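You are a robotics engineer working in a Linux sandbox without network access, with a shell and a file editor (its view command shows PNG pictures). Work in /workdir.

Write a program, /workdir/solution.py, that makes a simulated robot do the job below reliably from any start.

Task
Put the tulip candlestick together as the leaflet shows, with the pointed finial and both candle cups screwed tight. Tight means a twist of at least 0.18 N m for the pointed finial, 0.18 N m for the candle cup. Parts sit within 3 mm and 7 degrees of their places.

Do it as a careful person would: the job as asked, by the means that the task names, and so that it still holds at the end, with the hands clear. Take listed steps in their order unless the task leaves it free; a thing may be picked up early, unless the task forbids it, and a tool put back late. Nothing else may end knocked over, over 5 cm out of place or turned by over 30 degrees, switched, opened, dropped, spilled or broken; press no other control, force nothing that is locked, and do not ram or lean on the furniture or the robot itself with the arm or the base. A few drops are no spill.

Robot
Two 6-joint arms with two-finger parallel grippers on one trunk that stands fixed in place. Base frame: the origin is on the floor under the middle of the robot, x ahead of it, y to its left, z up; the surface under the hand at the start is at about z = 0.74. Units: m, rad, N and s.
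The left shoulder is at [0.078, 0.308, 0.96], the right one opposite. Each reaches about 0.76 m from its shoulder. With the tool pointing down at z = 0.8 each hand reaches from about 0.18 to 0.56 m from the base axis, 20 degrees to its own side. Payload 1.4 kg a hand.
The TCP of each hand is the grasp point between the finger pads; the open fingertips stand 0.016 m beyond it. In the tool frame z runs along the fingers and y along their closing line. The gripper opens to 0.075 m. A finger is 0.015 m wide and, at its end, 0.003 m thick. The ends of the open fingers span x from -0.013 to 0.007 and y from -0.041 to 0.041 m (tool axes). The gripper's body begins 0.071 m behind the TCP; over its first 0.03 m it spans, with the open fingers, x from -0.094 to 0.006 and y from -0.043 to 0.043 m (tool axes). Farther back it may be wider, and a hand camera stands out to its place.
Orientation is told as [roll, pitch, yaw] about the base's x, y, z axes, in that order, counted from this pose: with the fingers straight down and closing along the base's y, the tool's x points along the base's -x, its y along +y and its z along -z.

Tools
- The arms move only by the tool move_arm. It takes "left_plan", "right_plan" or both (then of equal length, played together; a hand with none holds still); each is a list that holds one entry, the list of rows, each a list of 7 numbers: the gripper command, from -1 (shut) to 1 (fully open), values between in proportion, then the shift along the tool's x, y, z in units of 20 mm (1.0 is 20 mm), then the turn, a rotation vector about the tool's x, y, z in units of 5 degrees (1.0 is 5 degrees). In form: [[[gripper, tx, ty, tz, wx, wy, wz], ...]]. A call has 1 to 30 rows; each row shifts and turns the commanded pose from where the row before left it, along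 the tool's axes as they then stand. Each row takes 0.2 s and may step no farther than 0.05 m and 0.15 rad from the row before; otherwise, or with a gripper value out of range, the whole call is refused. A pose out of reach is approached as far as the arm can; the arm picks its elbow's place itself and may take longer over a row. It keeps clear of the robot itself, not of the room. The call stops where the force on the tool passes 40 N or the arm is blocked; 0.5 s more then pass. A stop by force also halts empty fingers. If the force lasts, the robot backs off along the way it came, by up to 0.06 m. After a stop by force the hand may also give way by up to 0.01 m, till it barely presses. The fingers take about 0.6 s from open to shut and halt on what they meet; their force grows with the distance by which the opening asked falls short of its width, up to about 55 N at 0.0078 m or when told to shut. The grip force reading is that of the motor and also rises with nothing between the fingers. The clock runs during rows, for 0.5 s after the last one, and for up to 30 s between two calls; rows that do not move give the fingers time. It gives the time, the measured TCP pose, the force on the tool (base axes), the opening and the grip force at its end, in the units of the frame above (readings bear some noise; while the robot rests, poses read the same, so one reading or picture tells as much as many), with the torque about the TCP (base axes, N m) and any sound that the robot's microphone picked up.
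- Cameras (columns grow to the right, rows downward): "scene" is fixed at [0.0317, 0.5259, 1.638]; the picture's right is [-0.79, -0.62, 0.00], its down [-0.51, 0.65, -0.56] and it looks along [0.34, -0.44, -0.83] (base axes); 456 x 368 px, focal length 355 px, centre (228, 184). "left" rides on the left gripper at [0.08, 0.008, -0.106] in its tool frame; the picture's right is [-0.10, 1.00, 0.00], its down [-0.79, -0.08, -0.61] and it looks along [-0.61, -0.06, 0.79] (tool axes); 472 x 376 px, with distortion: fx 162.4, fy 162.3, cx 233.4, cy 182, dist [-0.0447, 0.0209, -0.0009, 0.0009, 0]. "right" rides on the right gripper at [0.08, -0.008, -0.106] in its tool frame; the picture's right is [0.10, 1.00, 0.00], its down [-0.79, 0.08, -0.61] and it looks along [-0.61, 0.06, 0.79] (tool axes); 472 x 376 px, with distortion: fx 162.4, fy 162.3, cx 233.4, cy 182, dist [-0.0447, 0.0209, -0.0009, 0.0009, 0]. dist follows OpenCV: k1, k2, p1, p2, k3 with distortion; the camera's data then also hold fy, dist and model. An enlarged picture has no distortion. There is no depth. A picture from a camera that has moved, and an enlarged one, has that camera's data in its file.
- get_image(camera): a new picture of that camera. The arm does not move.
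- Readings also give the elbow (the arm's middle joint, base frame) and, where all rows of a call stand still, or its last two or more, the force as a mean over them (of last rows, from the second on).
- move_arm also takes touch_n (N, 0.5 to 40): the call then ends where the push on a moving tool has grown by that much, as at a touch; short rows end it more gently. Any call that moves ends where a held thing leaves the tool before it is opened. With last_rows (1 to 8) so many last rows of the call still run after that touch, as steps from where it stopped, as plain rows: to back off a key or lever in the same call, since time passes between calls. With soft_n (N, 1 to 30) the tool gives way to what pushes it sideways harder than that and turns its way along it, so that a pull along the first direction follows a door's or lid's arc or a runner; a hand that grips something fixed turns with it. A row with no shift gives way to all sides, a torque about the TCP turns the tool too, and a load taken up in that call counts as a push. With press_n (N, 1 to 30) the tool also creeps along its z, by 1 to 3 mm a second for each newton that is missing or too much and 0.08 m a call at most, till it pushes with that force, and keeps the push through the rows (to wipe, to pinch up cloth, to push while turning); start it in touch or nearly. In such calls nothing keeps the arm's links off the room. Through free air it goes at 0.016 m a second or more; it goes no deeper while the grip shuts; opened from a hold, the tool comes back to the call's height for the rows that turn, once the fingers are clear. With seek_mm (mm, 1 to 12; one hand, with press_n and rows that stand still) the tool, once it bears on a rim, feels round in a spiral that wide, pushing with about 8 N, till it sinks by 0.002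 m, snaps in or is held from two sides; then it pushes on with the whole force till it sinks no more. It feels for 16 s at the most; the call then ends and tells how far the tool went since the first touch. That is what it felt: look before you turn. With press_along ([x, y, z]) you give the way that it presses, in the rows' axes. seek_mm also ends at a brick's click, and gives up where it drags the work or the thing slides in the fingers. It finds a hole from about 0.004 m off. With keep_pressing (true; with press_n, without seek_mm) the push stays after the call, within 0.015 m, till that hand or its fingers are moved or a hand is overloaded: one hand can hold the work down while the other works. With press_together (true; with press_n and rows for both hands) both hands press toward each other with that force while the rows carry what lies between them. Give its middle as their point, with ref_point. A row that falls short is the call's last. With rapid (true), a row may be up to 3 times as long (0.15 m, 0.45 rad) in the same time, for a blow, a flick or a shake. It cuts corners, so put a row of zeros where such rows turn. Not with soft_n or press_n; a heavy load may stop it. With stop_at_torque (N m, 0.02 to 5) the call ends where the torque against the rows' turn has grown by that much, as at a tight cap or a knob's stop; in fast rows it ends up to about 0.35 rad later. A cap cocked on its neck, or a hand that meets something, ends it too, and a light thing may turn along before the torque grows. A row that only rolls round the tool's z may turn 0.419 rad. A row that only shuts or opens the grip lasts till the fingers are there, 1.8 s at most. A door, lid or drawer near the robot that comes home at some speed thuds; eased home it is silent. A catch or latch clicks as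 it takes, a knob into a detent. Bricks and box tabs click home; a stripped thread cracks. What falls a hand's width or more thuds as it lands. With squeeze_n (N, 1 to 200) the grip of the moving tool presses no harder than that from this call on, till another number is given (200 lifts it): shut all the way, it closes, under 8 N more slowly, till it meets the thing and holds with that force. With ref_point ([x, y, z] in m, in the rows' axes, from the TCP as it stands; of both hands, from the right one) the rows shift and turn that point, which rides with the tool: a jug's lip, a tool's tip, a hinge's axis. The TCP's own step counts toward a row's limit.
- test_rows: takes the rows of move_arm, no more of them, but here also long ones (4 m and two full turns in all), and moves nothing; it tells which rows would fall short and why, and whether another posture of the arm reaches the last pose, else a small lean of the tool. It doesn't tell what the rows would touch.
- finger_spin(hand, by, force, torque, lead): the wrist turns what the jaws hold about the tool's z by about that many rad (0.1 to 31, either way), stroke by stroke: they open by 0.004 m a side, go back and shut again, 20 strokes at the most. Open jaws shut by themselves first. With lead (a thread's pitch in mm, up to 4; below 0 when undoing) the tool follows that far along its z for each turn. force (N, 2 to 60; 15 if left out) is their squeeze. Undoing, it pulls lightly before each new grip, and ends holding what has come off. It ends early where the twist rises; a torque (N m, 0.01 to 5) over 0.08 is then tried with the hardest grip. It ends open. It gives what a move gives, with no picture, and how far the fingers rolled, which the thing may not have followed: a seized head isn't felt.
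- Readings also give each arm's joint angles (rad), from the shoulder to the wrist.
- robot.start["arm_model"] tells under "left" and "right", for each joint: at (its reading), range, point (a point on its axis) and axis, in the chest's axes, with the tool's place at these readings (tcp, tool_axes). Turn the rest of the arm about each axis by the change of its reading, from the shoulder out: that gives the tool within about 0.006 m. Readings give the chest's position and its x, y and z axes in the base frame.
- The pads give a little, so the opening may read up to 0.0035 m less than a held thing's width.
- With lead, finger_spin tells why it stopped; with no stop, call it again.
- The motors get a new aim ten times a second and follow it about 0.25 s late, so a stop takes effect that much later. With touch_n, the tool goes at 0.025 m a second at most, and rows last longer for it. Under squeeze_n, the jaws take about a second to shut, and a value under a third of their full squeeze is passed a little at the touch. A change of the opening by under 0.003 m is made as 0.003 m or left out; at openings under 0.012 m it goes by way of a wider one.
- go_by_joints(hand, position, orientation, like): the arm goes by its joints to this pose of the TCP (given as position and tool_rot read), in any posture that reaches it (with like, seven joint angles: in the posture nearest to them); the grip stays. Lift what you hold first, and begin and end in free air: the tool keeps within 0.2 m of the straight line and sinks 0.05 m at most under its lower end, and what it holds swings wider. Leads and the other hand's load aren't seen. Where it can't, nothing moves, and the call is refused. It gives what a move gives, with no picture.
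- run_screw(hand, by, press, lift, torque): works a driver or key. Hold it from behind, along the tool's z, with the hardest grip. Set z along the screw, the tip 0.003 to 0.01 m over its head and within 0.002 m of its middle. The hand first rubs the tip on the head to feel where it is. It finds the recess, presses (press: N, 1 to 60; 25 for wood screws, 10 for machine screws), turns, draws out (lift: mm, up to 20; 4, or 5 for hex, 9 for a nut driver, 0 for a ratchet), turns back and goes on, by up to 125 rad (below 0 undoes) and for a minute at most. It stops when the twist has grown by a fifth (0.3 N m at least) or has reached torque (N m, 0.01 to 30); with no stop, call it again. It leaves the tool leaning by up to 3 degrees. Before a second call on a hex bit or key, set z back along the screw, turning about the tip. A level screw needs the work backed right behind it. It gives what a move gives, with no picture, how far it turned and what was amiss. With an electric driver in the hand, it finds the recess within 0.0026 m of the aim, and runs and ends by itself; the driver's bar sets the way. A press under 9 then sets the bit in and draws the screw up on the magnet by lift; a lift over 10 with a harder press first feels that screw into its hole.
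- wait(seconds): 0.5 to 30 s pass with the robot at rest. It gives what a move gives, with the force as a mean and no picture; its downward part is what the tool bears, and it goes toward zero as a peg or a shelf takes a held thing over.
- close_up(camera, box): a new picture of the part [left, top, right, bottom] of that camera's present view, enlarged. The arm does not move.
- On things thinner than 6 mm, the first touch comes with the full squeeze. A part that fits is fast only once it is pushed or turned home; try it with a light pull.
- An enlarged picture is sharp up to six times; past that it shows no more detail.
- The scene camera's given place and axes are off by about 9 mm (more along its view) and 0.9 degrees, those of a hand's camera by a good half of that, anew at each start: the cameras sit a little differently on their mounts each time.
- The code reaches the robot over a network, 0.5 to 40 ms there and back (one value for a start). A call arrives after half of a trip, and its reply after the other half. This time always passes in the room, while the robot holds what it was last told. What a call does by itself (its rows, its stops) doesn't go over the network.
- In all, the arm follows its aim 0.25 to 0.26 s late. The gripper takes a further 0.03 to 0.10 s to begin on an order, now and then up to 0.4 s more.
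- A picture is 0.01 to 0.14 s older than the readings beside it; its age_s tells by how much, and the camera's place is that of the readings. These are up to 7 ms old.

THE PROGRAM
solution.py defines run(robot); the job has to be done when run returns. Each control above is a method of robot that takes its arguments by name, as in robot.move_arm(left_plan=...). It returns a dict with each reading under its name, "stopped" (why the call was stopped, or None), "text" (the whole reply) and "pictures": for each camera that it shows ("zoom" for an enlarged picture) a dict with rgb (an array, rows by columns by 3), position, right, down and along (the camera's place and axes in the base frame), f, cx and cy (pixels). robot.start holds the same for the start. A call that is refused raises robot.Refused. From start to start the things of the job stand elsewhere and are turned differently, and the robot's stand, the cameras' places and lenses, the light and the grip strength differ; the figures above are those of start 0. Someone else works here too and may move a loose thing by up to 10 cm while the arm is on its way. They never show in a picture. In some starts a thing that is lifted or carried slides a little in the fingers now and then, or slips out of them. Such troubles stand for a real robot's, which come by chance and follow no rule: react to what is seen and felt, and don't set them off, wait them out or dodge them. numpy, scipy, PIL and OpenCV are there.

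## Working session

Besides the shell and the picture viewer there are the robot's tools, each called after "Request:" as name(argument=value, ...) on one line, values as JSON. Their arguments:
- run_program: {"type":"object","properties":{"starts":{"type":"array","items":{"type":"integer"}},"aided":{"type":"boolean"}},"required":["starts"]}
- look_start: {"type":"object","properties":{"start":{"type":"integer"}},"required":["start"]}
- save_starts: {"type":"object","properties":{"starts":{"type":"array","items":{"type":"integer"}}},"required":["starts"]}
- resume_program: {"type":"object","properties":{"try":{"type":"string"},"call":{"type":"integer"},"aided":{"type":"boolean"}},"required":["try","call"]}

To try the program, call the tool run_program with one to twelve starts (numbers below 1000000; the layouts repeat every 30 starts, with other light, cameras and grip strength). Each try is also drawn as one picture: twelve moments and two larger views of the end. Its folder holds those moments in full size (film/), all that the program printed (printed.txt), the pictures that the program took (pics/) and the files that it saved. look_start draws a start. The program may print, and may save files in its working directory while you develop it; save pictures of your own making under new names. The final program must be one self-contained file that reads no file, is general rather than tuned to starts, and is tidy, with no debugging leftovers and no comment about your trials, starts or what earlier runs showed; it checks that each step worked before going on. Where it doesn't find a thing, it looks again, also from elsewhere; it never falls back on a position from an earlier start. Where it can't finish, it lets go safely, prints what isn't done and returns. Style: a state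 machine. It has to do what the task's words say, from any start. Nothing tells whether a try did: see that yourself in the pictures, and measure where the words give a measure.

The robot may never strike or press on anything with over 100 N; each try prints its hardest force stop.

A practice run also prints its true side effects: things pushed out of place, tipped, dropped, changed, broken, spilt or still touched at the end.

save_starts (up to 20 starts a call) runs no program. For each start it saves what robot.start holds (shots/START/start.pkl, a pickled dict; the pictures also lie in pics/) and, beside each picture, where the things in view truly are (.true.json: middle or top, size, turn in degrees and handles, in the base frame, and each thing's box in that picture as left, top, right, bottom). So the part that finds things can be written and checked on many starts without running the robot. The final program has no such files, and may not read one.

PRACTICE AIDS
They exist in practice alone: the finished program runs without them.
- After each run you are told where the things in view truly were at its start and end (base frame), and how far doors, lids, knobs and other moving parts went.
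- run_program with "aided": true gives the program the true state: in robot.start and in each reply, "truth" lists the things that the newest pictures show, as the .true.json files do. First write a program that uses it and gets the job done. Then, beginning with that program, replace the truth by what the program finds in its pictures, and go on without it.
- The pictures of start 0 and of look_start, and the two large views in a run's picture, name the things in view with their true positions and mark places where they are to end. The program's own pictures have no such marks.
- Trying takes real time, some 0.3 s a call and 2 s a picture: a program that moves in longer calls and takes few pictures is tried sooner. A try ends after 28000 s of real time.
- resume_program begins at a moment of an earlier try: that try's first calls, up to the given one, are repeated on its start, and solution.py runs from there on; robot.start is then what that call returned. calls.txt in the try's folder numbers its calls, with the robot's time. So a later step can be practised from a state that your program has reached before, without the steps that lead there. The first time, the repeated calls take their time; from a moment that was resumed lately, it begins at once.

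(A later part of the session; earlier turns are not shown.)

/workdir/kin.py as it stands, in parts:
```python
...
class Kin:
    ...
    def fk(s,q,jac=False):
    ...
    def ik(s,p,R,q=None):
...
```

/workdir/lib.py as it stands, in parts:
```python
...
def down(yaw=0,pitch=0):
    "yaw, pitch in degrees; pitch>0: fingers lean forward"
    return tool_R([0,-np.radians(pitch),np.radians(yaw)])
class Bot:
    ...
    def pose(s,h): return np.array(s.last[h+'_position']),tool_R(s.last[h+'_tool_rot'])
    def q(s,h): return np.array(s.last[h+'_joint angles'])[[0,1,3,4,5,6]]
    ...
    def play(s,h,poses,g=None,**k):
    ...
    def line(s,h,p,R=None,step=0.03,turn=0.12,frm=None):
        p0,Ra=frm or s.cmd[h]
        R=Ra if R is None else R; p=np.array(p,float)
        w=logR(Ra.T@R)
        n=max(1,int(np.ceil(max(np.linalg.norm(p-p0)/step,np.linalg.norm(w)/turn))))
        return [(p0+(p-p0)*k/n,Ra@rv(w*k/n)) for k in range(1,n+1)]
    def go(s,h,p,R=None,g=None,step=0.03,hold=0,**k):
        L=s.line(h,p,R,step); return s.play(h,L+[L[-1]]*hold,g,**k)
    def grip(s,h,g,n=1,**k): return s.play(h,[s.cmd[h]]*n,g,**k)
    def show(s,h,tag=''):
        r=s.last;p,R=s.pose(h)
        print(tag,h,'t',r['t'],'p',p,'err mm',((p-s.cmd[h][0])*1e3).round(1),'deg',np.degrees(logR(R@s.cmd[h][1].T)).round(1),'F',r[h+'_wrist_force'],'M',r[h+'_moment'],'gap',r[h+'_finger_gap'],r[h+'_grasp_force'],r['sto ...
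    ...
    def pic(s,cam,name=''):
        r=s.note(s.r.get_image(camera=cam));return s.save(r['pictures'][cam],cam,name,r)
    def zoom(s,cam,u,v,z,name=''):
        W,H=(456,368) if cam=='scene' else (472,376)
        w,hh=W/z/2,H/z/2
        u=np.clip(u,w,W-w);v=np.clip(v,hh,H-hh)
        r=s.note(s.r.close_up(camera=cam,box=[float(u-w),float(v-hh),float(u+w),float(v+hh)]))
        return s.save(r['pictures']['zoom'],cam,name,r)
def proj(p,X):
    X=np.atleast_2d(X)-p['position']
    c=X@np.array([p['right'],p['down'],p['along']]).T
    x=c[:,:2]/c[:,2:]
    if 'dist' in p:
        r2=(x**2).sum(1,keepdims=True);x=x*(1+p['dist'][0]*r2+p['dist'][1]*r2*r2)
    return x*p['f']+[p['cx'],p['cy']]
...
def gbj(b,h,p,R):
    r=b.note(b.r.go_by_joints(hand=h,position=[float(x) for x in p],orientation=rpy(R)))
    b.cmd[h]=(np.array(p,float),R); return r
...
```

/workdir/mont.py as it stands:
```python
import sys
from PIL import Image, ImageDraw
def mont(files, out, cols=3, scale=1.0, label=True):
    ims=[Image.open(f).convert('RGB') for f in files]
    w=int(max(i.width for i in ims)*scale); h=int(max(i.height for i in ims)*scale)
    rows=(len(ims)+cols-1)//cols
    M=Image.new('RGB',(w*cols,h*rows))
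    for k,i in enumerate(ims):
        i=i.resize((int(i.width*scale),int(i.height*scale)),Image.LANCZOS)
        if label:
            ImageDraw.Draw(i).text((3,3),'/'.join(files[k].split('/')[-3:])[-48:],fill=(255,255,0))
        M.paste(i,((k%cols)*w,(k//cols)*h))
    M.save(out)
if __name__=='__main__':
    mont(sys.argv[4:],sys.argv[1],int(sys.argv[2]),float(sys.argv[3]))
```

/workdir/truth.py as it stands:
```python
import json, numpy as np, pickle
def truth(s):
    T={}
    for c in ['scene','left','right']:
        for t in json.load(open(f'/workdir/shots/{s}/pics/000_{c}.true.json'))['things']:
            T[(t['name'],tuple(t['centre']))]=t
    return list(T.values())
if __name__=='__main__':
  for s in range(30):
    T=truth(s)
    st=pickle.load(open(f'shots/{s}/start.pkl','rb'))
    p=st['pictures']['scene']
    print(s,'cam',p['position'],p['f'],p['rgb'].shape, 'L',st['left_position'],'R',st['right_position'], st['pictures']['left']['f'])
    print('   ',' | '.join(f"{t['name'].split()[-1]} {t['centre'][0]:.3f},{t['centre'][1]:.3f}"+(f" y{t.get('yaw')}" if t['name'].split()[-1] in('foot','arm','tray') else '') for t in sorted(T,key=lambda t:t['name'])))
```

```bash
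cd /workdir; ls -lt --time-style=full-iso runs | head -4; for d in $(ls -d runs/* | tail -2); do cut -c1-200 $d/printed.txt; done
```

```text
total 24
drwxr-xr-x 4 agent agent 4096 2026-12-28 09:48:00.969668181 +0000 007_start0
drwxr-xr-x 4 agent agent 4096 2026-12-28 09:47:59.973668139 +0000 007_start1
drwxr-xr-x 4 agent agent 4096 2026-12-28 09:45:03.037660676 +0000 006_start0
[]
 left t 1.4 p [0.3708 0.0786 0.9222] err mm [ 0.8 -1.4  2.2] deg [-0.6 -0.8 -0.5] F [-1.1, 0.6, -0.4] M [-0.03, 0.03, 0.02] gap 0.0749 0.0 
start t 1.4 dp [ 0.8 -1.4  2.2] q-q0 [  1. -13.   9. -13.   0.  -6.] q-qc [  1. -13.   9. -13.   0.  -6.] [-1.1, 0.6, -0.4] []
approach 1 t 3.1 dp [-1.3 -0.2 -4.4] q-q0 [ 6. 19. -8.  9. 10.  8.] q-qc [ 6. 19. -8.  9. 10.  8.] [-1.0, 0.7, 0.2] ["left joints allow a turn about the tool's z of: [2.094, -2.094]"]
approach -1 t 4.9 dp [ 0.2 -0.3  1.8] q-q0 [ -4. -13.  11. -12.  -9.  -6.] q-qc [ -4. -13.  11. -12.  -9.  -6.] [-0.2, 0.7, 0.1] ["left joints allow a turn about the tool's z of: [2.094, -2.094]"]
approach 1 t 6.6 dp [ 0.4 -0.9 -0.8] q-q0 [  4.  13. -17.  13.   9.   3.] q-qc [  4.  13. -17.  13.   9.   3.] [1.2, -1.9, 1.1] ["left joints allow a turn about the tool's z of: [2.094, -2.094]"]
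approach -1 t 8.3 dp [0.5 0.6 1.2] q-q0 [-4. -9.  9. -8. -7. -6.] q-qc [-4. -9.  9. -8. -7. -6.] [-1.3, 1.5, -0.1] ["left joints allow a turn about the tool's z of: [2.094, -2.094]"]
slow approach 1 t 10.8 dp [-1.4 -0.1 -3.2] q-q0 [ 6. 13. -5.  8. 10.  8.] q-qc [ 6. 13. -5.  8. 10.  8.] [1.8, -1.1, 0.7] ["left joints allow a turn about the tool's z of: [2.094, -2.094]"]
  hold t 12.3 dp [-1.3  0.1 -3.2] q-q0 [ 4. 13. -5.  8. 10.  8.] q-qc [ 4. 13. -5.  8. 10.  8.] [1.6, -1.1, 1.1] ["left joints allow a turn about the tool's z of: [2.094, -2.094]"]
slow approach -1 t 14.8 dp [-0.1  0.6  2.1] q-q0 [ -4. -15.  13. -10. -11.  -9.] q-qc [ -4. -15.  13. -10. -11.  -9.] [-1.6, 1.6, -0.1] ["left joints allow a turn about the tool's z of: [2.094, -2.094
  hold t 16.4 dp [-0.1  0.5  2.2] q-q0 [ -4. -15.  13. -10. -11.  -9.] q-qc [ -4. -15.  13. -10. -11.  -9.] [-0.8, 1.0, 0.6] ["left joints allow a turn about the tool's z of: [2.094, -2.094]"]
step approach 1 t 17.9 dp [-1.  -0.9 -2.3] q-q0 [ 6. 12. -6.  8.  7.  4.] q-qc [ 6. 12. -6.  8.  7.  4.] [1.5, -2.1, 1.0] ["left joints allow a turn about the tool's z of: [2.094, -2.094]"]
step approach -1 t 19.4 dp [-0.9  1.5 -0.6] q-q0 [ -4. -11.  20. -12.  -4.  -6.] q-qc [ -4. -11.  20. -12.  -4.  -6.] [-1.1, 1.4, -1.1] ["left joints allow a turn about the tool's z of: [2.094, -2.094
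dither fast 1 t 22.9 dp [-0.5  0.6  0.2] q-q0 [-1. -1.  2.  1.  2.  1.] q-qc [-1. -1.  2.  1.  2.  1.] [0.6, -0.4, 0.5] ["left joints allow a turn about the tool's z of: [2.094, -2.094]"]
dither fast -1 t 26.4 dp [-0.8 -0.3  0.3] q-q0 [ 1. -2.  2. -1.  2.  1.] q-qc [ 1. -2.  2. -1.  2.  1.] [-1.4, 0.5, -1.1] ["left joints allow a turn about the tool's z of: [2.094, -2.094]"]
dither fast 1 t 29.9 dp [-0.3  0.  -0.8] q-q0 [-1.  5. -3.  2.  0.  1.] q-qc [-1.  5. -3.  2.  0.  1.] [0.5, 0.0, 0.5] ["left joints allow a turn about the tool's z of: [2.094, -2.094]"]
dither fast -1 t 33.5 dp [-0.7  0.5 -0.5] q-q0 [ 1.  1.  2.  1.  2. -1.] q-qc [ 1.  1.  2.  1.  2. -1.] [-0.8, -0.5, -0.3] ["left joints allow a turn about the tool's z of: [2.094, -2.094]"]
dither slow 1 t 38.2 dp [-0.8  0.6 -1. ] q-q0 [-1.  5. -1.  6.  0. -1.] q-qc [-1.  5. -1.  6.  0. -1.] [-1.1, -0.2, -0.4] ["left joints allow a turn about the tool's z of: [2.094, -2.094]"]
dither slow -1 t 42.9 dp [-0.3  0.  -0.9] q-q0 [ 1.  3.  1.  2.  0. -1.] q-qc [ 1.  3.  1.  2.  0. -1.] [-0.3, 0.7, 0.0] ["left joints allow a turn about the tool's z of: [2.094, -2.094]"]
dither slow 1 t 47.6 dp [-0.6  0.2  0. ] q-q0 [1. 1. 1. 4. 2. 3.] q-qc [1. 1. 1. 4. 2. 3.] [-0.1, 0.4, -0.8] ["left joints allow a turn about the tool's z of: [2.094, -2.094]"]
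dither slow -1 t 52.3 dp [-0.9  0.8 -1.9] q-q0 [-1.  5.  4.  1.  2. -1.] q-qc [-1.  5.  4.  1.  2. -1.] [-1.6, 1.1, 0.1] ["left joints allow a turn about the tool's z of: [2.094, -2.094]"]
approach t 54.1 dp [-0.1  0.5  1.5] q-q0 [ -3.  -9.   9.  -6.  -9. -13.] q-qc [ -3.  -9.   9.  -6.  -9. -13.] [-2.0, 0.2, 0.5] ["left joints allow a turn about the tool's z of: [2.094, -2.094]"]
creep 1 t 54.8 dp [-0.1  0.4  1.5] q-q0 [ -3.  -9.   9.  -6.  -9. -13.] q-qc [ -4. -10.  10.  -7. -10. -14.] [-2.3, 0.8, -0.3] ["left joints allow a turn about the tool's z of: [2.094, -2.094]"]
creep 2 t 55.5 dp [-1.1  0.2  1.2] q-q0 [ 1. -6.  6. -1. -2. -4.] q-qc [-1. -8.  8. -3. -4. -6.] [-1.7, 1.3, -1.0] ["left joints allow a turn about the tool's z of: [2.094, -2.094]"]
creep 3 t 56.2 dp [-0.6 -0.3  1.2] q-q0 [ 1. -4.  2. -1. -2. -4.] q-qc [-2. -7.  5. -4. -5. -7.] [-2.1, 0.0, -0.9] ["left joints allow a turn about the tool's z of: [2.094, -2.094]"]
creep 4 t 56.9 dp [-0.9 -0.8  1.2] q-q0 [ 1. -6.  2. -1. -2. -3.] q-qc [ -3. -10.   6.  -5.  -6.  -7.] [-1.4, 0.8, -0.4] ["left joints allow a turn about the tool's z of: [2.094, -2.094]"]
creep 5 t 57.6 dp [-0.9 -0.8  1.2] q-q0 [ 1. -4.  2. -1. -2. -3.] q-qc [-4. -9.  7. -6. -7. -8.] [-0.8, 1.6, -1.0] ["left joints allow a turn about the tool's z of: [2.094, -2.094]"]
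creep 6 t 58.4 dp [-0.8 -1.2  1.3] q-q0 [ 3. -4.  2. -1. -2. -1.] q-qc [ -3. -10.   8.  -7.  -8.  -7.] [-1.0, 0.6, 0.2] ["left joints allow a turn about the tool's z of: [2.094, -2.094]"]
creep 7 t 59.1 dp [-1.6 -1.4  0.3] q-q0 [ 6. -1.  1.  1.  3. -1.] q-qc [-1. -8.  8. -6. -4. -8.] [-2.2, 2.0, -0.8] ["left joints allow a turn about the tool's z of: [2.094, -2.094]"]
creep 8 t 59.8 dp [-1.6 -1.4  0.3] q-q0 [ 6. -1.  1.  1.  3. -1.] q-qc [-2. -9.  9. -7. -5. -9.] [-1.8, 1.4, -0.3] ["left joints allow a turn about the tool's z of: [2.094, -2.094]"]
creep 9 t 60.5 dp [-1.6 -1.5  0.3] q-q0 [ 6. -1.  1.  1.  3. -1.] q-qc [ -3. -10.  10.  -8.  -6. -10.] [-1.2, 1.9, -1.3] ["left joints allow a turn about the tool's z of: [2.094, -2.094]"]
creep 10 t 61.2 dp [-1.8 -1.9  0.4] q-q0 [ 8. -1.  1.  1.  3.  1.] q-qc [ -2. -11.  11.  -9.  -7.  -9.] [-0.6, 1.4, -1.0] ["left joints allow a turn about the tool's z of: [2.094, -2.094]"]
creep 11 t 61.9 dp [-1.8 -1.9  0.4] q-q0 [ 8. -1.  1.  1.  3.  1.] q-qc [ -3. -12.  12. -10.  -8. -10.] [-1.4, 0.7, 0.5] ["left joints allow a turn about the tool's z of: [2.094, -2.094]"]
creep 12 t 62.6 dp [-2.  -2.2  0.5] q-q0 [ 8. -1.  1.  1.  3.  3.] q-qc [ -4. -13.  13. -11.  -9.  -9.] [-1.2, 0.9, 0.6] ["left joints allow a turn about the tool's z of: [2.094, -2.094]"]
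creep 11 t 63.4 dp [-2.  -2.3  0.5] q-q0 [ 8. -1.  1.  1.  3.  3.] q-qc [ -3. -12.  12. -10.  -8.  -8.] [-0.6, 2.3, 0.2] ["left joints allow a turn about the tool's z of: [2.094, -2.094]"]
creep 9 t 64.1 dp [-1.9 -2.2  0.5] q-q0 [ 8. -1.  1.  1.  3.  3.] q-qc [ -1. -10.  10.  -8.  -6.  -6.] [-1.8, 0.9, -0.2] ["left joints allow a turn about the tool's z of: [2.094, -2.094]"]
creep 7 t 64.8 dp [-1.7 -1.9  0.4] q-q0 [ 8. -1.  1.  2.  3.  1.] q-qc [ 1. -8.  8. -5. -4. -6.] [-1.8, 1.3, -0.1] ["left joints allow a turn about the tool's z of: [2.094, -2.094]"]
creep 5 t 65.5 dp [-1.7 -2.   0.5] q-q0 [ 8. -1.  1.  1.  3.  1.] q-qc [ 3. -6.  6. -4. -2. -4.] [-2.3, 0.8, -0.7] ["left joints allow a turn about the tool's z of: [2.094, -2.094]"]
creep 3 t 66.2 dp [-1.5 -1.8  0.9] q-q0 [ 6. -1. -1.  4.  2.  1.] q-qc [ 3. -4.  2.  1. -1. -2.] [-2.0, 1.6, -0.6] ["left joints allow a turn about the tool's z of: [2.094, -2.094]"]
creep 1 t 67.0 dp [-0.9 -1.8  0.8] q-q0 [ 6. -1. -1.  1.  2.  1.] q-qc [ 5. -2. -0. -0.  1. -0.] [-1.8, 1.6, 0.0] ["left joints allow a turn about the tool's z of: [2.094, -2.094]"]
creep -1 t 67.8 dp [-0.8 -1.4  0.9] q-q0 [ 4. -1. -3.  2.  2.  1.] q-qc [ 5. -0. -4.  3.  3.  2.] [-0.9, 1.4, -1.2] ["left joints allow a turn about the tool's z of: [2.094, -2.094]"]
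creep -3 t 68.5 dp [-0.3 -1.5  1. ] q-q0 [ 4. -1. -1.  1.  2.  1.] q-qc [ 7.  2. -4.  4.  5.  4.] [-0.5, 0.2, 0.7] ["left joints allow a turn about the tool's z of: [2.094, -2.094]"]
creep -5 t 69.2 dp [-0.2 -1.   1. ] q-q0 [ 3. -1. -1.  1.  2.  1.] q-qc [ 8.  4. -6.  6.  7.  6.] [-1.3, -0.4, 0.5] ["left joints allow a turn about the tool's z of: [2.094, -2.094]"]
creep -7 t 69.9 dp [-0.1 -1.1  1. ] q-q0 [ 3. -1. -1.  1.  2.  1.] q-qc [10.  6. -8.  8.  9.  8.] [-0.4, 0.1, -0.7] ["left joints allow a turn about the tool's z of: [2.094, -2.094]"]
creep -9 t 70.6 dp [0.4 0.2 1.1] q-q0 [-3. -1. -3.  2. -2. -1.] q-qc [  6.   8. -12.  11.   7.   8.] [-1.0, 0.8, 0.4] ["left joints allow a turn about the tool's z of: [2.094, -2.094]"]
creep -11 t 71.3 dp [ 0.9 -0.1 -0.2] q-q0 [-3. -1.  2. -6. -2. -1.] q-qc [ 8. 10. -9.  5.  9. 10.] [0.0, -0.1, 0.3] ["left joints allow a turn about the tool's z of: [2.094, -2.094]"]
[]
 left t 1.3 p [0.3689 0.0786 0.923 ] err mm [-1.1 -1.4  3. ] deg [-0.4 -0.7 -0.4] F [-0.9, 1.1, -0.6] M [-0.01, -0.06, -0.02] gap 0.075 0.0 
start t 1.3 dp [-1.1 -1.4  3. ] q-q0 [  5. -16.  12.  -9.   2.  -3.] q-qc [  5. -16.  12.  -9.   2.  -3.] [-0.9, 1.1, -0.6] []
approach 1 t 3.0 dp [-0.6 -0.4 -2.8] q-q0 [ 5. 12. -7.  7. 10. 10.] q-qc [ 5. 12. -7.  7. 10. 10.] [1.9, -1.9, 1.4] ["left joints allow a turn about the tool's z of: [2.094, -2.094]"]
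approach -1 t 4.8 dp [0.2 0.9 1.4] q-q0 [-3. -9.  7. -4. -7. -8.] q-qc [-3. -9.  7. -4. -7. -8.] [-1.1, 0.6, 0.3] ["left joints allow a turn about the tool's z of: [2.094, -2.094]"]
approach 1 t 6.5 dp [ 0.6 -0.4 -2.5] q-q0 [ 5. 12. -7.  5. 10.  1.] q-qc [ 5. 12. -7.  5. 10.  1.] [0.8, -1.7, 0.5] ["left joints allow a turn about the tool's z of: [2.094, -2.094]"]
approach -1 t 8.3 dp [-0.3  0.8  1.7] q-q0 [-3. -8.  3. -0. -5. -6.] q-qc [-3. -8.  3. -0. -5. -6.] [-1.0, 0.8, -1.0] ["left joints allow a turn about the tool's z of: [2.094, -2.094]"]
slow approach 1 t 10.8 dp [-0.9 -0.3 -3.3] q-q0 [ 4. 15. -7.  9.  5.  6.] q-qc [ 4. 15. -7.  9.  5.  6.] [1.7, -1.0, 0.5] ["left joints allow a turn about the tool's z of: [2.094, -2.094]"]
  hold t 12.3 dp [-0.9 -0.2 -3.2] q-q0 [ 4. 15. -7.  9.  5.  6.] q-qc [ 4. 15. -7.  9.  5.  6.] [1.2, -1.4, 0.2] ["left joints allow a turn about the tool's z of: [2.094, -2.094]"]
slow approach -1 t 14.9 dp [-0.3  0.8  1.1] q-q0 [ -5. -11.  12.  -9. -12.  -6.] q-qc [ -5. -11.  12.  -9. -12.  -6.] [-1.6, 1.3, -0.8] ["left joints allow a turn about the tool's z of: [2.094, -2.094
  hold t 16.4 dp [-0.3  0.7  1.1] q-q0 [ -5. -11.  12.  -9. -12.  -6.] q-qc [ -5. -11.  12.  -9. -12.  -6.] [-1.3, 1.7, -0.8] ["left joints allow a turn about the tool's z of: [2.094, -2.094]"]
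step approach 1 t 17.9 dp [-0.3 -1.5 -1.4] q-q0 [  7.  13. -16.  12.   5.   1.] q-qc [  7.  13. -16.  12.   5.   1.] [1.2, -0.4, 0.0] ["left joints allow a turn about the tool's z of: [2.094, -2.094]"
step approach -1 t 19.5 dp [-0.8  2.5 -1.7] q-q0 [-5. -6. 17. -9. -4. -4.] q-qc [-5. -6. 17. -9. -4. -4.] [-0.4, 0.0, -1.4] ["left joints allow a turn about the tool's z of: [2.094, -2.094]"]
dither fast 1 t 23.0 dp [-1.2  0.7 -1.7] q-q0 [ 2.  1.  5.  2.  2. -1.] q-qc [ 2.  1.  5.  2.  2. -1.] [0.1, 0.2, 0.4] ["left joints allow a turn about the tool's z of: [2.094, -2.094]"]
dither fast -1 t 26.6 dp [-0.5 -0.2 -0.7] q-q0 [ 2.  1.  1.  2.  0. -3.] q-qc [ 2.  1.  1.  2.  0. -3.] [0.6, -0.5, -0.8] ["left joints allow a turn about the tool's z of: [2.094, -2.094]"]
dither fast 1 t 30.1 dp [ 0.3 -0.5  0.5] q-q0 [ 2. -1. -2.  2.  0. -4.] q-qc [ 2. -1. -2.  2.  0. -4.] [1.1, -0.7, 0.2] ["left joints allow a turn about the tool's z of: [2.094, -2.094]"]
dither fast -1 t 33.6 dp [ 0.1 -0.5 -0.4] q-q0 [ 2.  5. -4.  3. -2. -3.] q-qc [ 2.  5. -4.  3. -2. -3.] [-0.1, -0.3, 0.5] ["left joints allow a turn about the tool's z of: [2.094, -2.094]"]
dither slow 1 t 38.4 dp [ 0.1 -0.2  0.8] q-q0 [ 2.  1. -6.  5.  2. -3.] q-qc [ 2.  1. -6.  5.  2. -3.] [-0.8, -1.0, 0.6] ["left joints allow a turn about the tool's z of: [2.094, -2.094]"]
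dither slow -1 t 43.1 dp [0.6 0.5 0.7] q-q0 [-0.  1. -4.  5.  3. -4.] q-qc [-0.  1. -4.  5.  3. -4.] [0.2, -0.4, 0.7] ["left joints allow a turn about the tool's z of: [2.094, -2.094]"]
dither slow 1 t 47.9 dp [-0.1  0.8 -1.5] q-q0 [-0.  3.  1. -0.  3. -1.] q-qc [-0.  3.  1. -0.  3. -1.] [-0.7, -0.1, 0.0] ["left joints allow a turn about the tool's z of: [2.094, -2.094]"]
dither slow -1 t 52.6 dp [0.  0.2 0.3] q-q0 [-0. -1. -0. -0.  0. -4.] q-qc [-0. -1. -0. -0.  0. -4.] [0.3, 0.6, -0.6] ["left joints allow a turn about the tool's z of: [2.094, -2.094]"]
approach t 54.3 dp [-0.5  1.5 -0.9] q-q0 [ -3.  -9.  17. -11.  -5.  -9.] q-qc [ -3.  -9.  17. -11.  -5.  -9.] [-1.6, 1.4, -1.9] ["left joints allow a turn about the tool's z of: [2.094, -2.094]"]
creep 1 t 55.1 dp [-0.5  1.5 -0.9] q-q0 [ -3.  -9.  17. -11.  -5.  -9.] q-qc [ -4. -10.  18. -12.  -6. -10.] [-1.2, 1.0, -0.6] ["left joints allow a turn about the tool's z of: [2.094, -2.094]"]
creep 2 t 55.8 dp [-0.5  1.3 -0.9] q-q0 [ -2.  -9.  17. -12.  -5.  -9.] q-qc [ -4. -11.  19. -14.  -7. -11.] [-2.4, 1.7, -0.8] ["left joints allow a turn about the tool's z of: [2.094, -2.094]"]
creep 3 t 56.5 dp [-0.5  1.3 -0.9] q-q0 [ -2.  -9.  17. -12.  -5.  -9.] q-qc [ -5. -12.  20. -15.  -8. -12.] [-1.8, 1.1, 0.3] ["left joints allow a turn about the tool's z of: [2.094, -2.094]"]
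creep 4 t 57.2 dp [0.1 0.5 1. ] q-q0 [-2. -4.  1. -0. -5. -9.] q-qc [ -6.  -8.   5.  -4.  -9. -13.] [-1.3, 2.0, -0.3] ["left joints allow a turn about the tool's z of: [2.094, -2.094]"]
creep 5 t 58.0 dp [0.  0.4 1. ] q-q0 [-2. -2.  1. -0. -5. -9.] q-qc [ -7.  -7.   6.  -5. -10. -14.] [-1.1, 1.0, -0.6] ["left joints allow a turn about the tool's z of: [2.094, -2.094]"]
creep 6 t 58.7 dp [-1.5 -0.7  0.7] q-q0 [ 5. -1. -2.  7.  2. -4.] q-qc [ -1.  -7.   4.   1.  -4. -10.] [-3.1, 2.0, -0.8] ["left joints allow a turn about the tool's z of: [2.094, -2.094]"]
creep 7 t 59.5 dp [-1.4 -1.1  0.9] q-q0 [ 5. -1. -2.  7.  2. -4.] q-qc [ -2.  -8.   5.  -0.  -5. -11.] [-1.7, 2.1, -0.6] ["left joints allow a turn about the tool's z of: [2.094, -2.094]"]
creep 8 t 60.2 dp [-1.3 -1.2  0.9] q-q0 [ 5. -1. -4.  7.  2. -4.] q-qc [ -3.  -9.   4.  -1.  -6. -12.] [-2.4, 1.1, -0.3] ["left joints allow a turn about the tool's z of: [2.094, -2.094]"]
creep 9 t 60.9 dp [-1.3 -1.2  0.9] q-q0 [ 5. -1. -4.  7.  2. -4.] q-qc [ -4. -10.   5.  -2.  -7. -13.] [-2.2, 1.2, -1.1] ["left joints allow a turn about the tool's z of: [2.094, -2.094]"]
creep 10 t 61.6 dp [-1.9 -1.7  0.9] q-q0 [ 7. -1. -4.  7.  2. -3.] q-qc [ -3. -11.   6.  -3.  -8. -13.] [-0.4, 1.1, -0.3] ["left joints allow a turn about the tool's z of: [2.094, -2.094]"]
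creep 11 t 62.4 dp [-1.8 -1.7  0.9] q-q0 [ 7. -1. -4.  7.  2. -3.] q-qc [ -4. -12.   7.  -4.  -9. -14.] [-0.9, 0.5, -0.7] ["left joints allow a turn about the tool's z of: [2.094, -2.094]"]
creep 12 t 63.1 dp [-2.4 -2.1  0. ] q-q0 [11.  5. -7. 10.  7.  8.] q-qc [-1. -7.  5. -2. -5. -4.] [-1.0, 1.6, -0.4] ["left joints allow a turn about the tool's z of: [2.094, -2.094]"]
creep 11 t 63.9 dp [-2.4 -2.1  0.1] q-q0 [11.  5. -7. 10.  5.  8.] q-qc [-0. -6.  4. -1. -6. -3.] [-1.0, 2.4, 0.0] ["left joints allow a turn about the tool's z of: [2.094, -2.094]"]
creep 9 t 64.6 dp [-1.9 -2.5  0.6] q-q0 [ 11.   5. -11.  10.   5.   8.] q-qc [ 2. -4. -2.  1. -4. -1.] [-0.5, 0.5, 0.7] ["left joints allow a turn about the tool's z of: [2.094, -2.094]"]
creep 7 t 65.3 dp [-1.9 -2.3  0.6] q-q0 [ 11.   5. -11.  10.   5.   8.] q-qc [ 4. -2. -4.  3. -2.  1.] [-1.0, 0.3, 0.7] ["left joints allow a turn about the tool's z of: [2.094, -2.094]"]
creep 5 t 66.0 dp [-1.  -1.7  0.6] q-q0 [ 7.  5. -9.  9.  5.  6.] q-qc [ 2. -0. -4.  4.  0.  1.] [0.6, -1.0, 0.4] ["left joints allow a turn about the tool's z of: [2.094, -2.094]"]
creep 3 t 66.8 dp [-1.  -1.4  0.6] q-q0 [ 7.  5. -9. 10.  5.  6.] q-qc [ 4.  2. -6.  7.  2.  3.] [0.3, 0.9, 0.5] ["left joints allow a turn about the tool's z of: [2.094, -2.094]"]
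creep 1 t 67.5 dp [-1.  -1.3  0.6] q-q0 [ 5.  5. -9. 10.  5.  6.] q-qc [ 4.  4. -8.  9.  4.  5.] [-0.7, -0.1, -1.0] ["left joints allow a turn about the tool's z of: [2.094, -2.094]"]
creep -1 t 68.2 dp [-0.9 -1.1  0.6] q-q0 [ 5.  5. -9. 10.  5.  6.] q-qc [  6.   6. -10.  11.   6.   7.] [0.3, 0.5, -0.1] ["left joints allow a turn about the tool's z of: [2.094, -2.094]"]
creep -3 t 69.0 dp [-0.3 -0.4  0.7] q-q0 [ 4.  5. -9. 10.  2. -4.] q-qc [  7.   8. -12.  13.   5.  -1.] [-2.3, 0.8, -0.3] ["left joints allow a turn about the tool's z of: [2.094, -2.094]"]
creep -5 t 69.7 dp [0.2 0.  0.7] q-q0 [ 2.  5. -9.  9.  2. -4.] q-qc [  7.  10. -14.  14.   7.   1.] [0.7, 0.3, -0.6] ["left joints allow a turn about the tool's z of: [2.094, -2.094]"]
creep -7 t 70.4 dp [ 0.6 -0.3 -1.4] q-q0 [-0.  5. -0. -2.  2. -4.] q-qc [ 7. 12. -7.  5.  9.  3.] [1.5, -1.6, 0.1] ["left joints allow a turn about the tool's z of: [2.094, -2.094]"]
creep -9 t 71.2 dp [ 0.9 -0.1 -1.4] q-q0 [-0.  5. -0. -4.  2. -4.] q-qc [ 9. 14. -9.  5. 11.  5.] [1.0, -1.1, 0.0] ["left joints allow a turn about the tool's z of: [2.094, -2.094]"]
creep -11 t 71.9 dp [ 0.8  0.  -1.4] q-q0 [-0.  5. -0. -2.  2. -4.] q-qc [ 11.  16. -11.   9.  13.   7.] [1.8, -0.5, -0.9] ["left joints allow a turn about the tool's z of: [2.094, -2.094]"]
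```

```bash
cd /workdir; cat >> lib.py <<'EOF'
def tolog():
    sys.stdout=open('log.txt','w',buffering=1)
def settle(b,h,p=None,R=None,amp=0.025,n=10,g=None):
    K=b.K[h]
    p=b.cmd[h][0] if p is None else np.array(p,float); R=b.cmd[h][1] if R is None else R
    q0,e=K.ik(p,R,b.q(h)); one=np.array([0.6,1,-1,1,1,1])
    pb,Rb=K.fk(q0); L=b.line(h,p,R)
    for k in range(n):
        pp,RR=K.fk(q0+one*amp*(1-k/n)*(-1)**k); L.append((p+pp-pb,RR@Rb.T@R))
    return b.play(h,L+[(p,R)],g)
def gap(w): return float(np.clip(w/0.075*2-1,-1,1))
EOF
cat > solution.py <<'EOF'
import sys; sys.path.insert(0,'/workdir')
from lib import *
from truth import truth
def run(robot):
    tolog()
    b=Bot(robot); T=truth(0)
    def pos(n,i=0): return np.array([t for t in T if t['name'].endswith(n)][i]['centre'])
    def tr(n,c):
        t=min([t for t in b.tr if t['name'].endswith(n)],key=lambda t:np.linalg.norm(np.array(t['centre'])-c)); return t
    def do(h,name,dz,z,yaw=0):
        o='right' if h=='left' else 'left'; s=1 if h=='left' else -1
        c=pos(name); p=c+[0,0,dz]; R=down(yaw)
        gbj(b,h,[p[0],p[1],0.91],R)
        settle(b,h,p+[0,0,0.03],R,g=1); b.go(h,p,R,step=0.015,hold=1); b.show(h,name+' at')
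        b.grip(h,-1,squeeze_n=20); b.show(h,'gripped')
        P=b.pic(h,name); print('  truth',tr(name,c)); pg=b.pose(h)[0]
        b.zoom(h,235,175,3,name+'_own')
        b.go(h,[p[0],p[1],0.93],R)
        H=np.array([0.36,s*0.13,0.93])
        for tag,RR in (('side',down(-s*55)),('below',down(-s*70,35))):
            b.go(h,H,RR,hold=1); b.show(h,tag)
            P=b.pic(o,name+tag); t=tr(name,H); print('  truth',t, 'rel', np.array(t['centre'])-b.pose(h)[0])
            bx=t.get('box'); u,v=((bx[0]+bx[2])/2,(bx[1]+bx[3])/2) if bx else proj(P,H)[0]
            b.zoom(o,u,v,z,name+tag+'z')
            if name=='arm': b.zoom(o,u,v,6,name+tag+'zz')
        b.go(h,[p[0],p[1],0.93],R); settle(b,h,pg+[0,0,0.02],R); b.go(h,pg,R,step=0.01,hold=1); b.show(h,'back')
        b.grip(h,1); b.go(h,[p[0],p[1],0.92],R)
    gbj(b,'right',[0.36,-0.04,0.95],down(80,58))
    for name,dz,z in (('ball',0.004,6),('collar',0.008,6),('finial',0.004,6),('dish',0.011,6),('arm',0.002,2.2)):
        do('left',name,dz,z)
    gbj(b,'right',[0.3,-0.3,0.95],down(0,0))
    gbj(b,'left',[0.36,0.04,0.95],down(-80,58))
    for name,dz,z in (('cup',0.014,6),('candle',0.02,6),('shade',0.02,4)):
        do('right',name,dz,z)
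EOF
```

```text
(no output)
```

Request:
run_program(starts=[0], aided=true)

```text
start 0: the program ran to its end; ended at 216 s after 149 calls; force stops 0; side effects: none; picture: runs/008_start0/film.png
truly, at the start (base frame, m): candlestick foot middle [0.457, 0.036, 0.8], turned -79.0 degrees; red glass ball middle [0.263, 0.465, 0.767], turned -86.0 degrees; brass collar middle [0.269, 0.386, 0.758], turned -86.0 degrees; candlestick arm middle [0.39, 0.297, 0.764], turned 4.0 degrees; drip dish middle [0.453, 0.479, 0.754], turned -86.0 degrees; short candle middle [0.373, -0.2, 0.778], turned -89.0 degrees; tulip shade middle [0.478, -0.198, 0.792], turned -89.0 degrees; drip dish middle [0.489, 0.397, 0.754], turned -86.0 degrees; short candle middle [0.375, -0.311, 0.778], turned -89.0 degrees; tulip shade middle [0.48, -0.31, 0.792], turned -89.0 degrees; pointed finial middle [0.354, 0.392, 0.768], turned -86.0 degrees; candle cup middle [0.283, -0.201, 0.766], turned -89.0 degrees; candle cup middle [0.285, -0.313, 0.766], turned -89.0 degrees; right candlestick tray middle [0.394, -0.255, 0.747], turned -89.0 degrees; left candlestick tray middle [0.384, 0.385, 0.747], turned -86.0 degrees; yellow t-shirt middle [0.401, -0.559, 0.773], its own corners (two of the hem, then the upper outer ends) [[0.337, -0.554, 0.741], [0.375, -0.564, 0.741], [0.426, -0.652, 0.741], [0.351, -0.48, 0.741]], the middle of its top edge [0.498, -0.575, 0.741], 22% lying open
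truly, at the end (base frame, m): candlestick foot middle [0.457, 0.036, 0.8], turned -79.0 degrees; red glass ball middle [0.264, 0.463, 0.767], turned -80.0 degrees; brass collar middle [0.269, 0.385, 0.758], turned -78.0 degrees; candlestick arm middle [0.392, 0.297, 0.764], turned -2.0 degrees; drip dish middle [0.454, 0.48, 0.754], turned -82.0 degrees; short candle middle [0.375, -0.205, 0.778], turned -86.0 degrees; tulip shade middle [0.48, -0.203, 0.792], turned -89.0 degrees; drip dish middle [0.489, 0.397, 0.754], turned -86.0 degrees; short candle middle [0.375, -0.311, 0.778], turned -89.0 degrees; tulip shade middle [0.48, -0.31, 0.792], turned -89.0 degrees; pointed finial middle [0.355, 0.391, 0.768], turned -85.0 degrees; candle cup middle [0.285, -0.207, 0.766], turned -88.0 degrees; candle cup middle [0.285, -0.313, 0.766], turned -89.0 degrees; right candlestick tray middle [0.394, -0.255, 0.747], turned -89.0 degrees; candlestick leaflet middle [0.737, -0.132, 0.873], turned -86.0 degrees; yellow t-shirt middle [0.401, -0.559, 0.773], its own corners (two of the hem, then the upper outer ends) [[0.337, -0.554, 0.741], [0.375, -0.564, 0.741], [0.426, -0.652, 0.741], [0.351, -0.48, 0.741]], the middle of its top edge [0.498, -0.575, 0.741], 22% lying open
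```

```bash
cd /workdir; d=$(ls -d runs/* | tail -1); grep -v "^side\|^below\|^back" $d/log.txt | sed "s/'size.*'yaw'/yaw/; s/'name'://" | cut -c1-190; cd $d; python3 ../../mont.py ../../tmp/a.png 4 1.0 *sidez*.png *belowz.png
```

```text
ball at left t 6.8 p [0.2651 0.4657 0.7751] err mm [2.1 0.7 4.1] deg [ 0.2 -0.4  0. ] F [0.3, 0.8, 0.8] M [-0.01, 0.01, 0.01] gap 0.0749 0.0 
gripped left t 9.3 p [0.2636 0.4657 0.7728] err mm [0.6 0.7 1.8] deg [ 0.2 -0.2  0. ] F [-1.1, -0.8, 0.5] M [0.06, -0.02, 0.01] gap 0.0511 17.3 
  truth { 'red glass ball', 'centre': [0.263, 0.464, 0.767], yaw: -85.0, 'tilt': 0, 'foot_top_z': [0.746, 0.788]}
  truth { 'red glass ball', 'centre': [0.361, 0.13, 0.922], yaw: -139.0, 'tilt': 0, 'foot_top_z': [0.901, 0.944]} rel [ 0.0013  0.0015 -0.0067]
  truth { 'red glass ball', 'centre': [0.357, 0.13, 0.917], yaw: -155.0, 'tilt': 32, 'foot_top_z': [0.885, 0.95]} rel [ 0.0006 -0.0021 -0.0067]
collar at left t 33.0 p [0.2708 0.3863 0.7688] err mm [1.8 0.3 2.8] deg [ 0.1 -0.2 -0.1] F [-0.1, 0.4, 0.5] M [0.0, 0.05, -0.02] gap 0.0749 0.0 
gripped left t 36.7 p [0.2701 0.3863 0.7672] err mm [1.1 0.3 1.2] deg [ 0.2 -0.3 -0.1] F [-0.9, 0.6, 0.4] M [0.0, -0.01, -0.03] gap 0.0313 16.9 
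  truth { 'brass collar', 'centre': [0.269, 0.385, 0.758], yaw: -85.0, 'tilt': 1, 'foot_top_z': [0.746, 0.77]}
  truth { 'brass collar', 'centre': [0.361, 0.132, 0.919], yaw: -139.0, 'tilt': 0, 'foot_top_z': [0.907, 0.931]} rel [ 0.001   0.0025 -0.0099]
  truth { 'brass collar', 'centre': [0.359, 0.128, 0.915], yaw: -156.0, 'tilt': 32, 'foot_top_z': [0.896, 0.934]} rel [ 0.0015 -0.004  -0.01  ]
finial at left t 60.3 p [0.3557 0.3925 0.7762] err mm [1.7 0.5 4.2] deg [ 0.2 -0.4  0.1] F [0.7, 0.5, 1.9] M [0.01, 0.02, 0.0] gap 0.0749 0.1 
gripped left t 64.2 p [0.3551 0.3918 0.7748] err mm [ 1.1 -0.2  2.8] deg [ 0.2 -0.3  0. ] F [-0.6, -0.1, 1.1] M [-0.01, -0.02, 0.01] gap 0.0288 16.2 
  truth { 'pointed finial', 'centre': [0.353, 0.391, 0.768], yaw: -85.0, 'tilt': 0, 'foot_top_z': [0.746, 0.79]}
  truth { 'pointed finial', 'centre': [0.36, 0.13, 0.922], yaw: -140.0, 'tilt': 0, 'foot_top_z': [0.9, 0.944]} rel [ 0.0004  0.0006 -0.0082]
  truth { 'pointed finial', 'centre': [0.359, 0.128, 0.918], yaw: -155.0, 'tilt': 33, 'foot_top_z': [0.89, 0.945]} rel [ 0.0008 -0.0029 -0.0078]
dish at left t 87.8 p [0.4549 0.4801 0.7719] err mm [1.9 1.1 6.9] deg [ 0.4 -0.7 -0.1] F [-0.2, -0.2, 0.1] M [-0.02, 0.04, 0.06] gap 0.0749 0.0 
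gripped left t 89.9 p [0.4536 0.4801 0.7694] err mm [0.6 1.1 4.4] deg [ 0.2 -0.4  0. ] F [-3.2, -1.2, 1.5] M [0.01, -0.03, -0.03] gap 0.0569 16.3 
  truth { 'drip dish', 'centre': [0.453, 0.478, 0.754], yaw: -86.0, 'tilt': 0, 'foot_top_z': [0.746, 0.762]}
  truth { 'drip dish', 'centre': [0.36, 0.131, 0.914], yaw: -138.0, 'tilt': 1, 'foot_top_z': [0.906, 0.923]} rel [ 0.0006  0.0005 -0.0164]
  truth { 'drip dish', 'centre': [0.361, 0.124, 0.913], yaw: -154.0, 'tilt': 34, 'foot_top_z': [0.888, 0.938]} rel [ 0.0028 -0.007  -0.0142]
arm at left t 114.5 p [0.3919 0.2966 0.7708] err mm [ 1.9 -0.4  4.8] deg [-0.1 -0.5 -0. ] F [0.6, -0.2, 0.7] M [-0.03, 0.02, -0.01] gap 0.0749 0.1 
gripped left t 118.4 p [0.3905 0.2973 0.7683] err mm [0.5 0.3 2.3] deg [ 0.  -0.4  0.1] F [-1.2, -0.4, 1.2] M [0.09, -0.03, -0.02] gap 0.0281 16.4 
  truth { 'candlestick arm', 'centre': [0.391, 0.297, 0.764], yaw: -2.0, 'tilt': 0, 'foot_top_z': [0.746, 0.782]}
  truth { 'candlestick arm', 'centre': [0.361, 0.13, 0.919], yaw: -56.0, 'tilt': 0, 'foot_top_z': [0.901, 0.937]} rel [ 0.0022  0.0003 -0.0058]
  truth { 'candlestick arm', 'centre': [0.354, 0.132, 0.914], yaw: -71.0, 'tilt': 31, 'foot_top_z': [0.848, 0.98]} rel [ 0.001  -0.0025 -0.0051]
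cup at right t 144.2 p [ 0.285  -0.1996  0.7837] err mm [2.  1.4 3.7] deg [ 0.1 -0.4  0. ] F [0.5, 0.8, 0.3] M [0.0, 0.0, 0.05] gap 0.0749 0.0 
gripped right t 147.9 p [ 0.2839 -0.1997  0.7821] err mm [0.9 1.3 2.1] deg [ 0.4 -0.3 -0.1] F [-0.8, 0.3, -0.4] M [0.03, 0.0, -0.02] gap 0.0306 15.8 
  truth { 'candle cup', 'centre': [0.283, -0.208, 0.766], yaw: -88.0, 'tilt': 0, 'foot_top_z': [0.746, 0.786]}
  truth { 'candle cup', 'centre': [0.362, -0.143, 0.911], yaw: -34.0, 'tilt': 3, 'foot_top_z': [0.89, 0.933]} rel [ 0.0018 -0.0121 -0.0187]
  truth { 'candle cup', 'centre': [0.36, -0.131, 0.901], yaw: -18.0, 'tilt': 35, 'foot_top_z': [0.872, 0.931]} rel [ 0.0013  0.0006 -0.0248]
candle at right t 170.9 p [ 0.3758 -0.1987  0.8025] err mm [2.8 1.3 4.5] deg [ 0.3 -0.6  0. ] F [1.2, 0.3, -0.2] M [0.05, 0.05, 0.0] gap 0.0749 0.0 
gripped right t 175.4 p [ 0.3744 -0.1994  0.8011] err mm [1.4 0.6 3.1] deg [ 0.2 -0.4 -0.1] F [0.1, 0.5, 0.0] M [0.02, 0.01, 0.0] gap 0.0169 16.2 
  truth { 'short candle', 'centre': [0.373, -0.206, 0.778], yaw: -86.0, 'tilt': 1, 'foot_top_z': [0.746, 0.81]}
  truth { 'short candle', 'centre': [0.362, -0.143, 0.906], yaw: -32.0, 'tilt': 3, 'foot_top_z': [0.873, 0.938]} rel [ 0.0023 -0.0114 -0.0247]
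  truth { 'short candle', 'centre': [0.363, -0.125, 0.898], yaw: -16.0, 'tilt': 35, 'foot_top_z': [0.866, 0.93]} rel [ 0.0034  0.0054 -0.0295]
shade at right t 197.8 p [ 0.4809 -0.1975  0.8201] err mm [2.9 0.5 8.1] deg [ 0.2 -0.8  0. ] F [0.4, -0.4, 1.2] M [0.02, 0.03, -0.02] gap 0.0749 0.0 
gripped right t 200.1 p [ 0.4792 -0.1974  0.8156] err mm [1.2 0.6 3.6] deg [ 0.2 -0.4  0.1] F [-0.5, 0.2, 1.4] M [-0.04, -0.01, -0.01] gap 0.0569 16.5 
  truth { 'tulip shade', 'centre': [0.478, -0.202, 0.792], yaw: -89.0, 'tilt': 0, 'foot_top_z': [0.746, 0.838]}
  truth { 'tulip shade', 'centre': [0.361, -0.141, 0.899], yaw: -35.0, 'tilt': 4, 'foot_top_z': [0.851, 0.947]} rel [ 0.0014 -0.0113 -0.0257]
  truth { 'tulip shade', 'centre': [0.361, -0.126, 0.896], yaw: -19.0, 'tilt': 35, 'foot_top_z': [0.839, 0.952]} rel [ 0.0031  0.0055 -0.0296]
```

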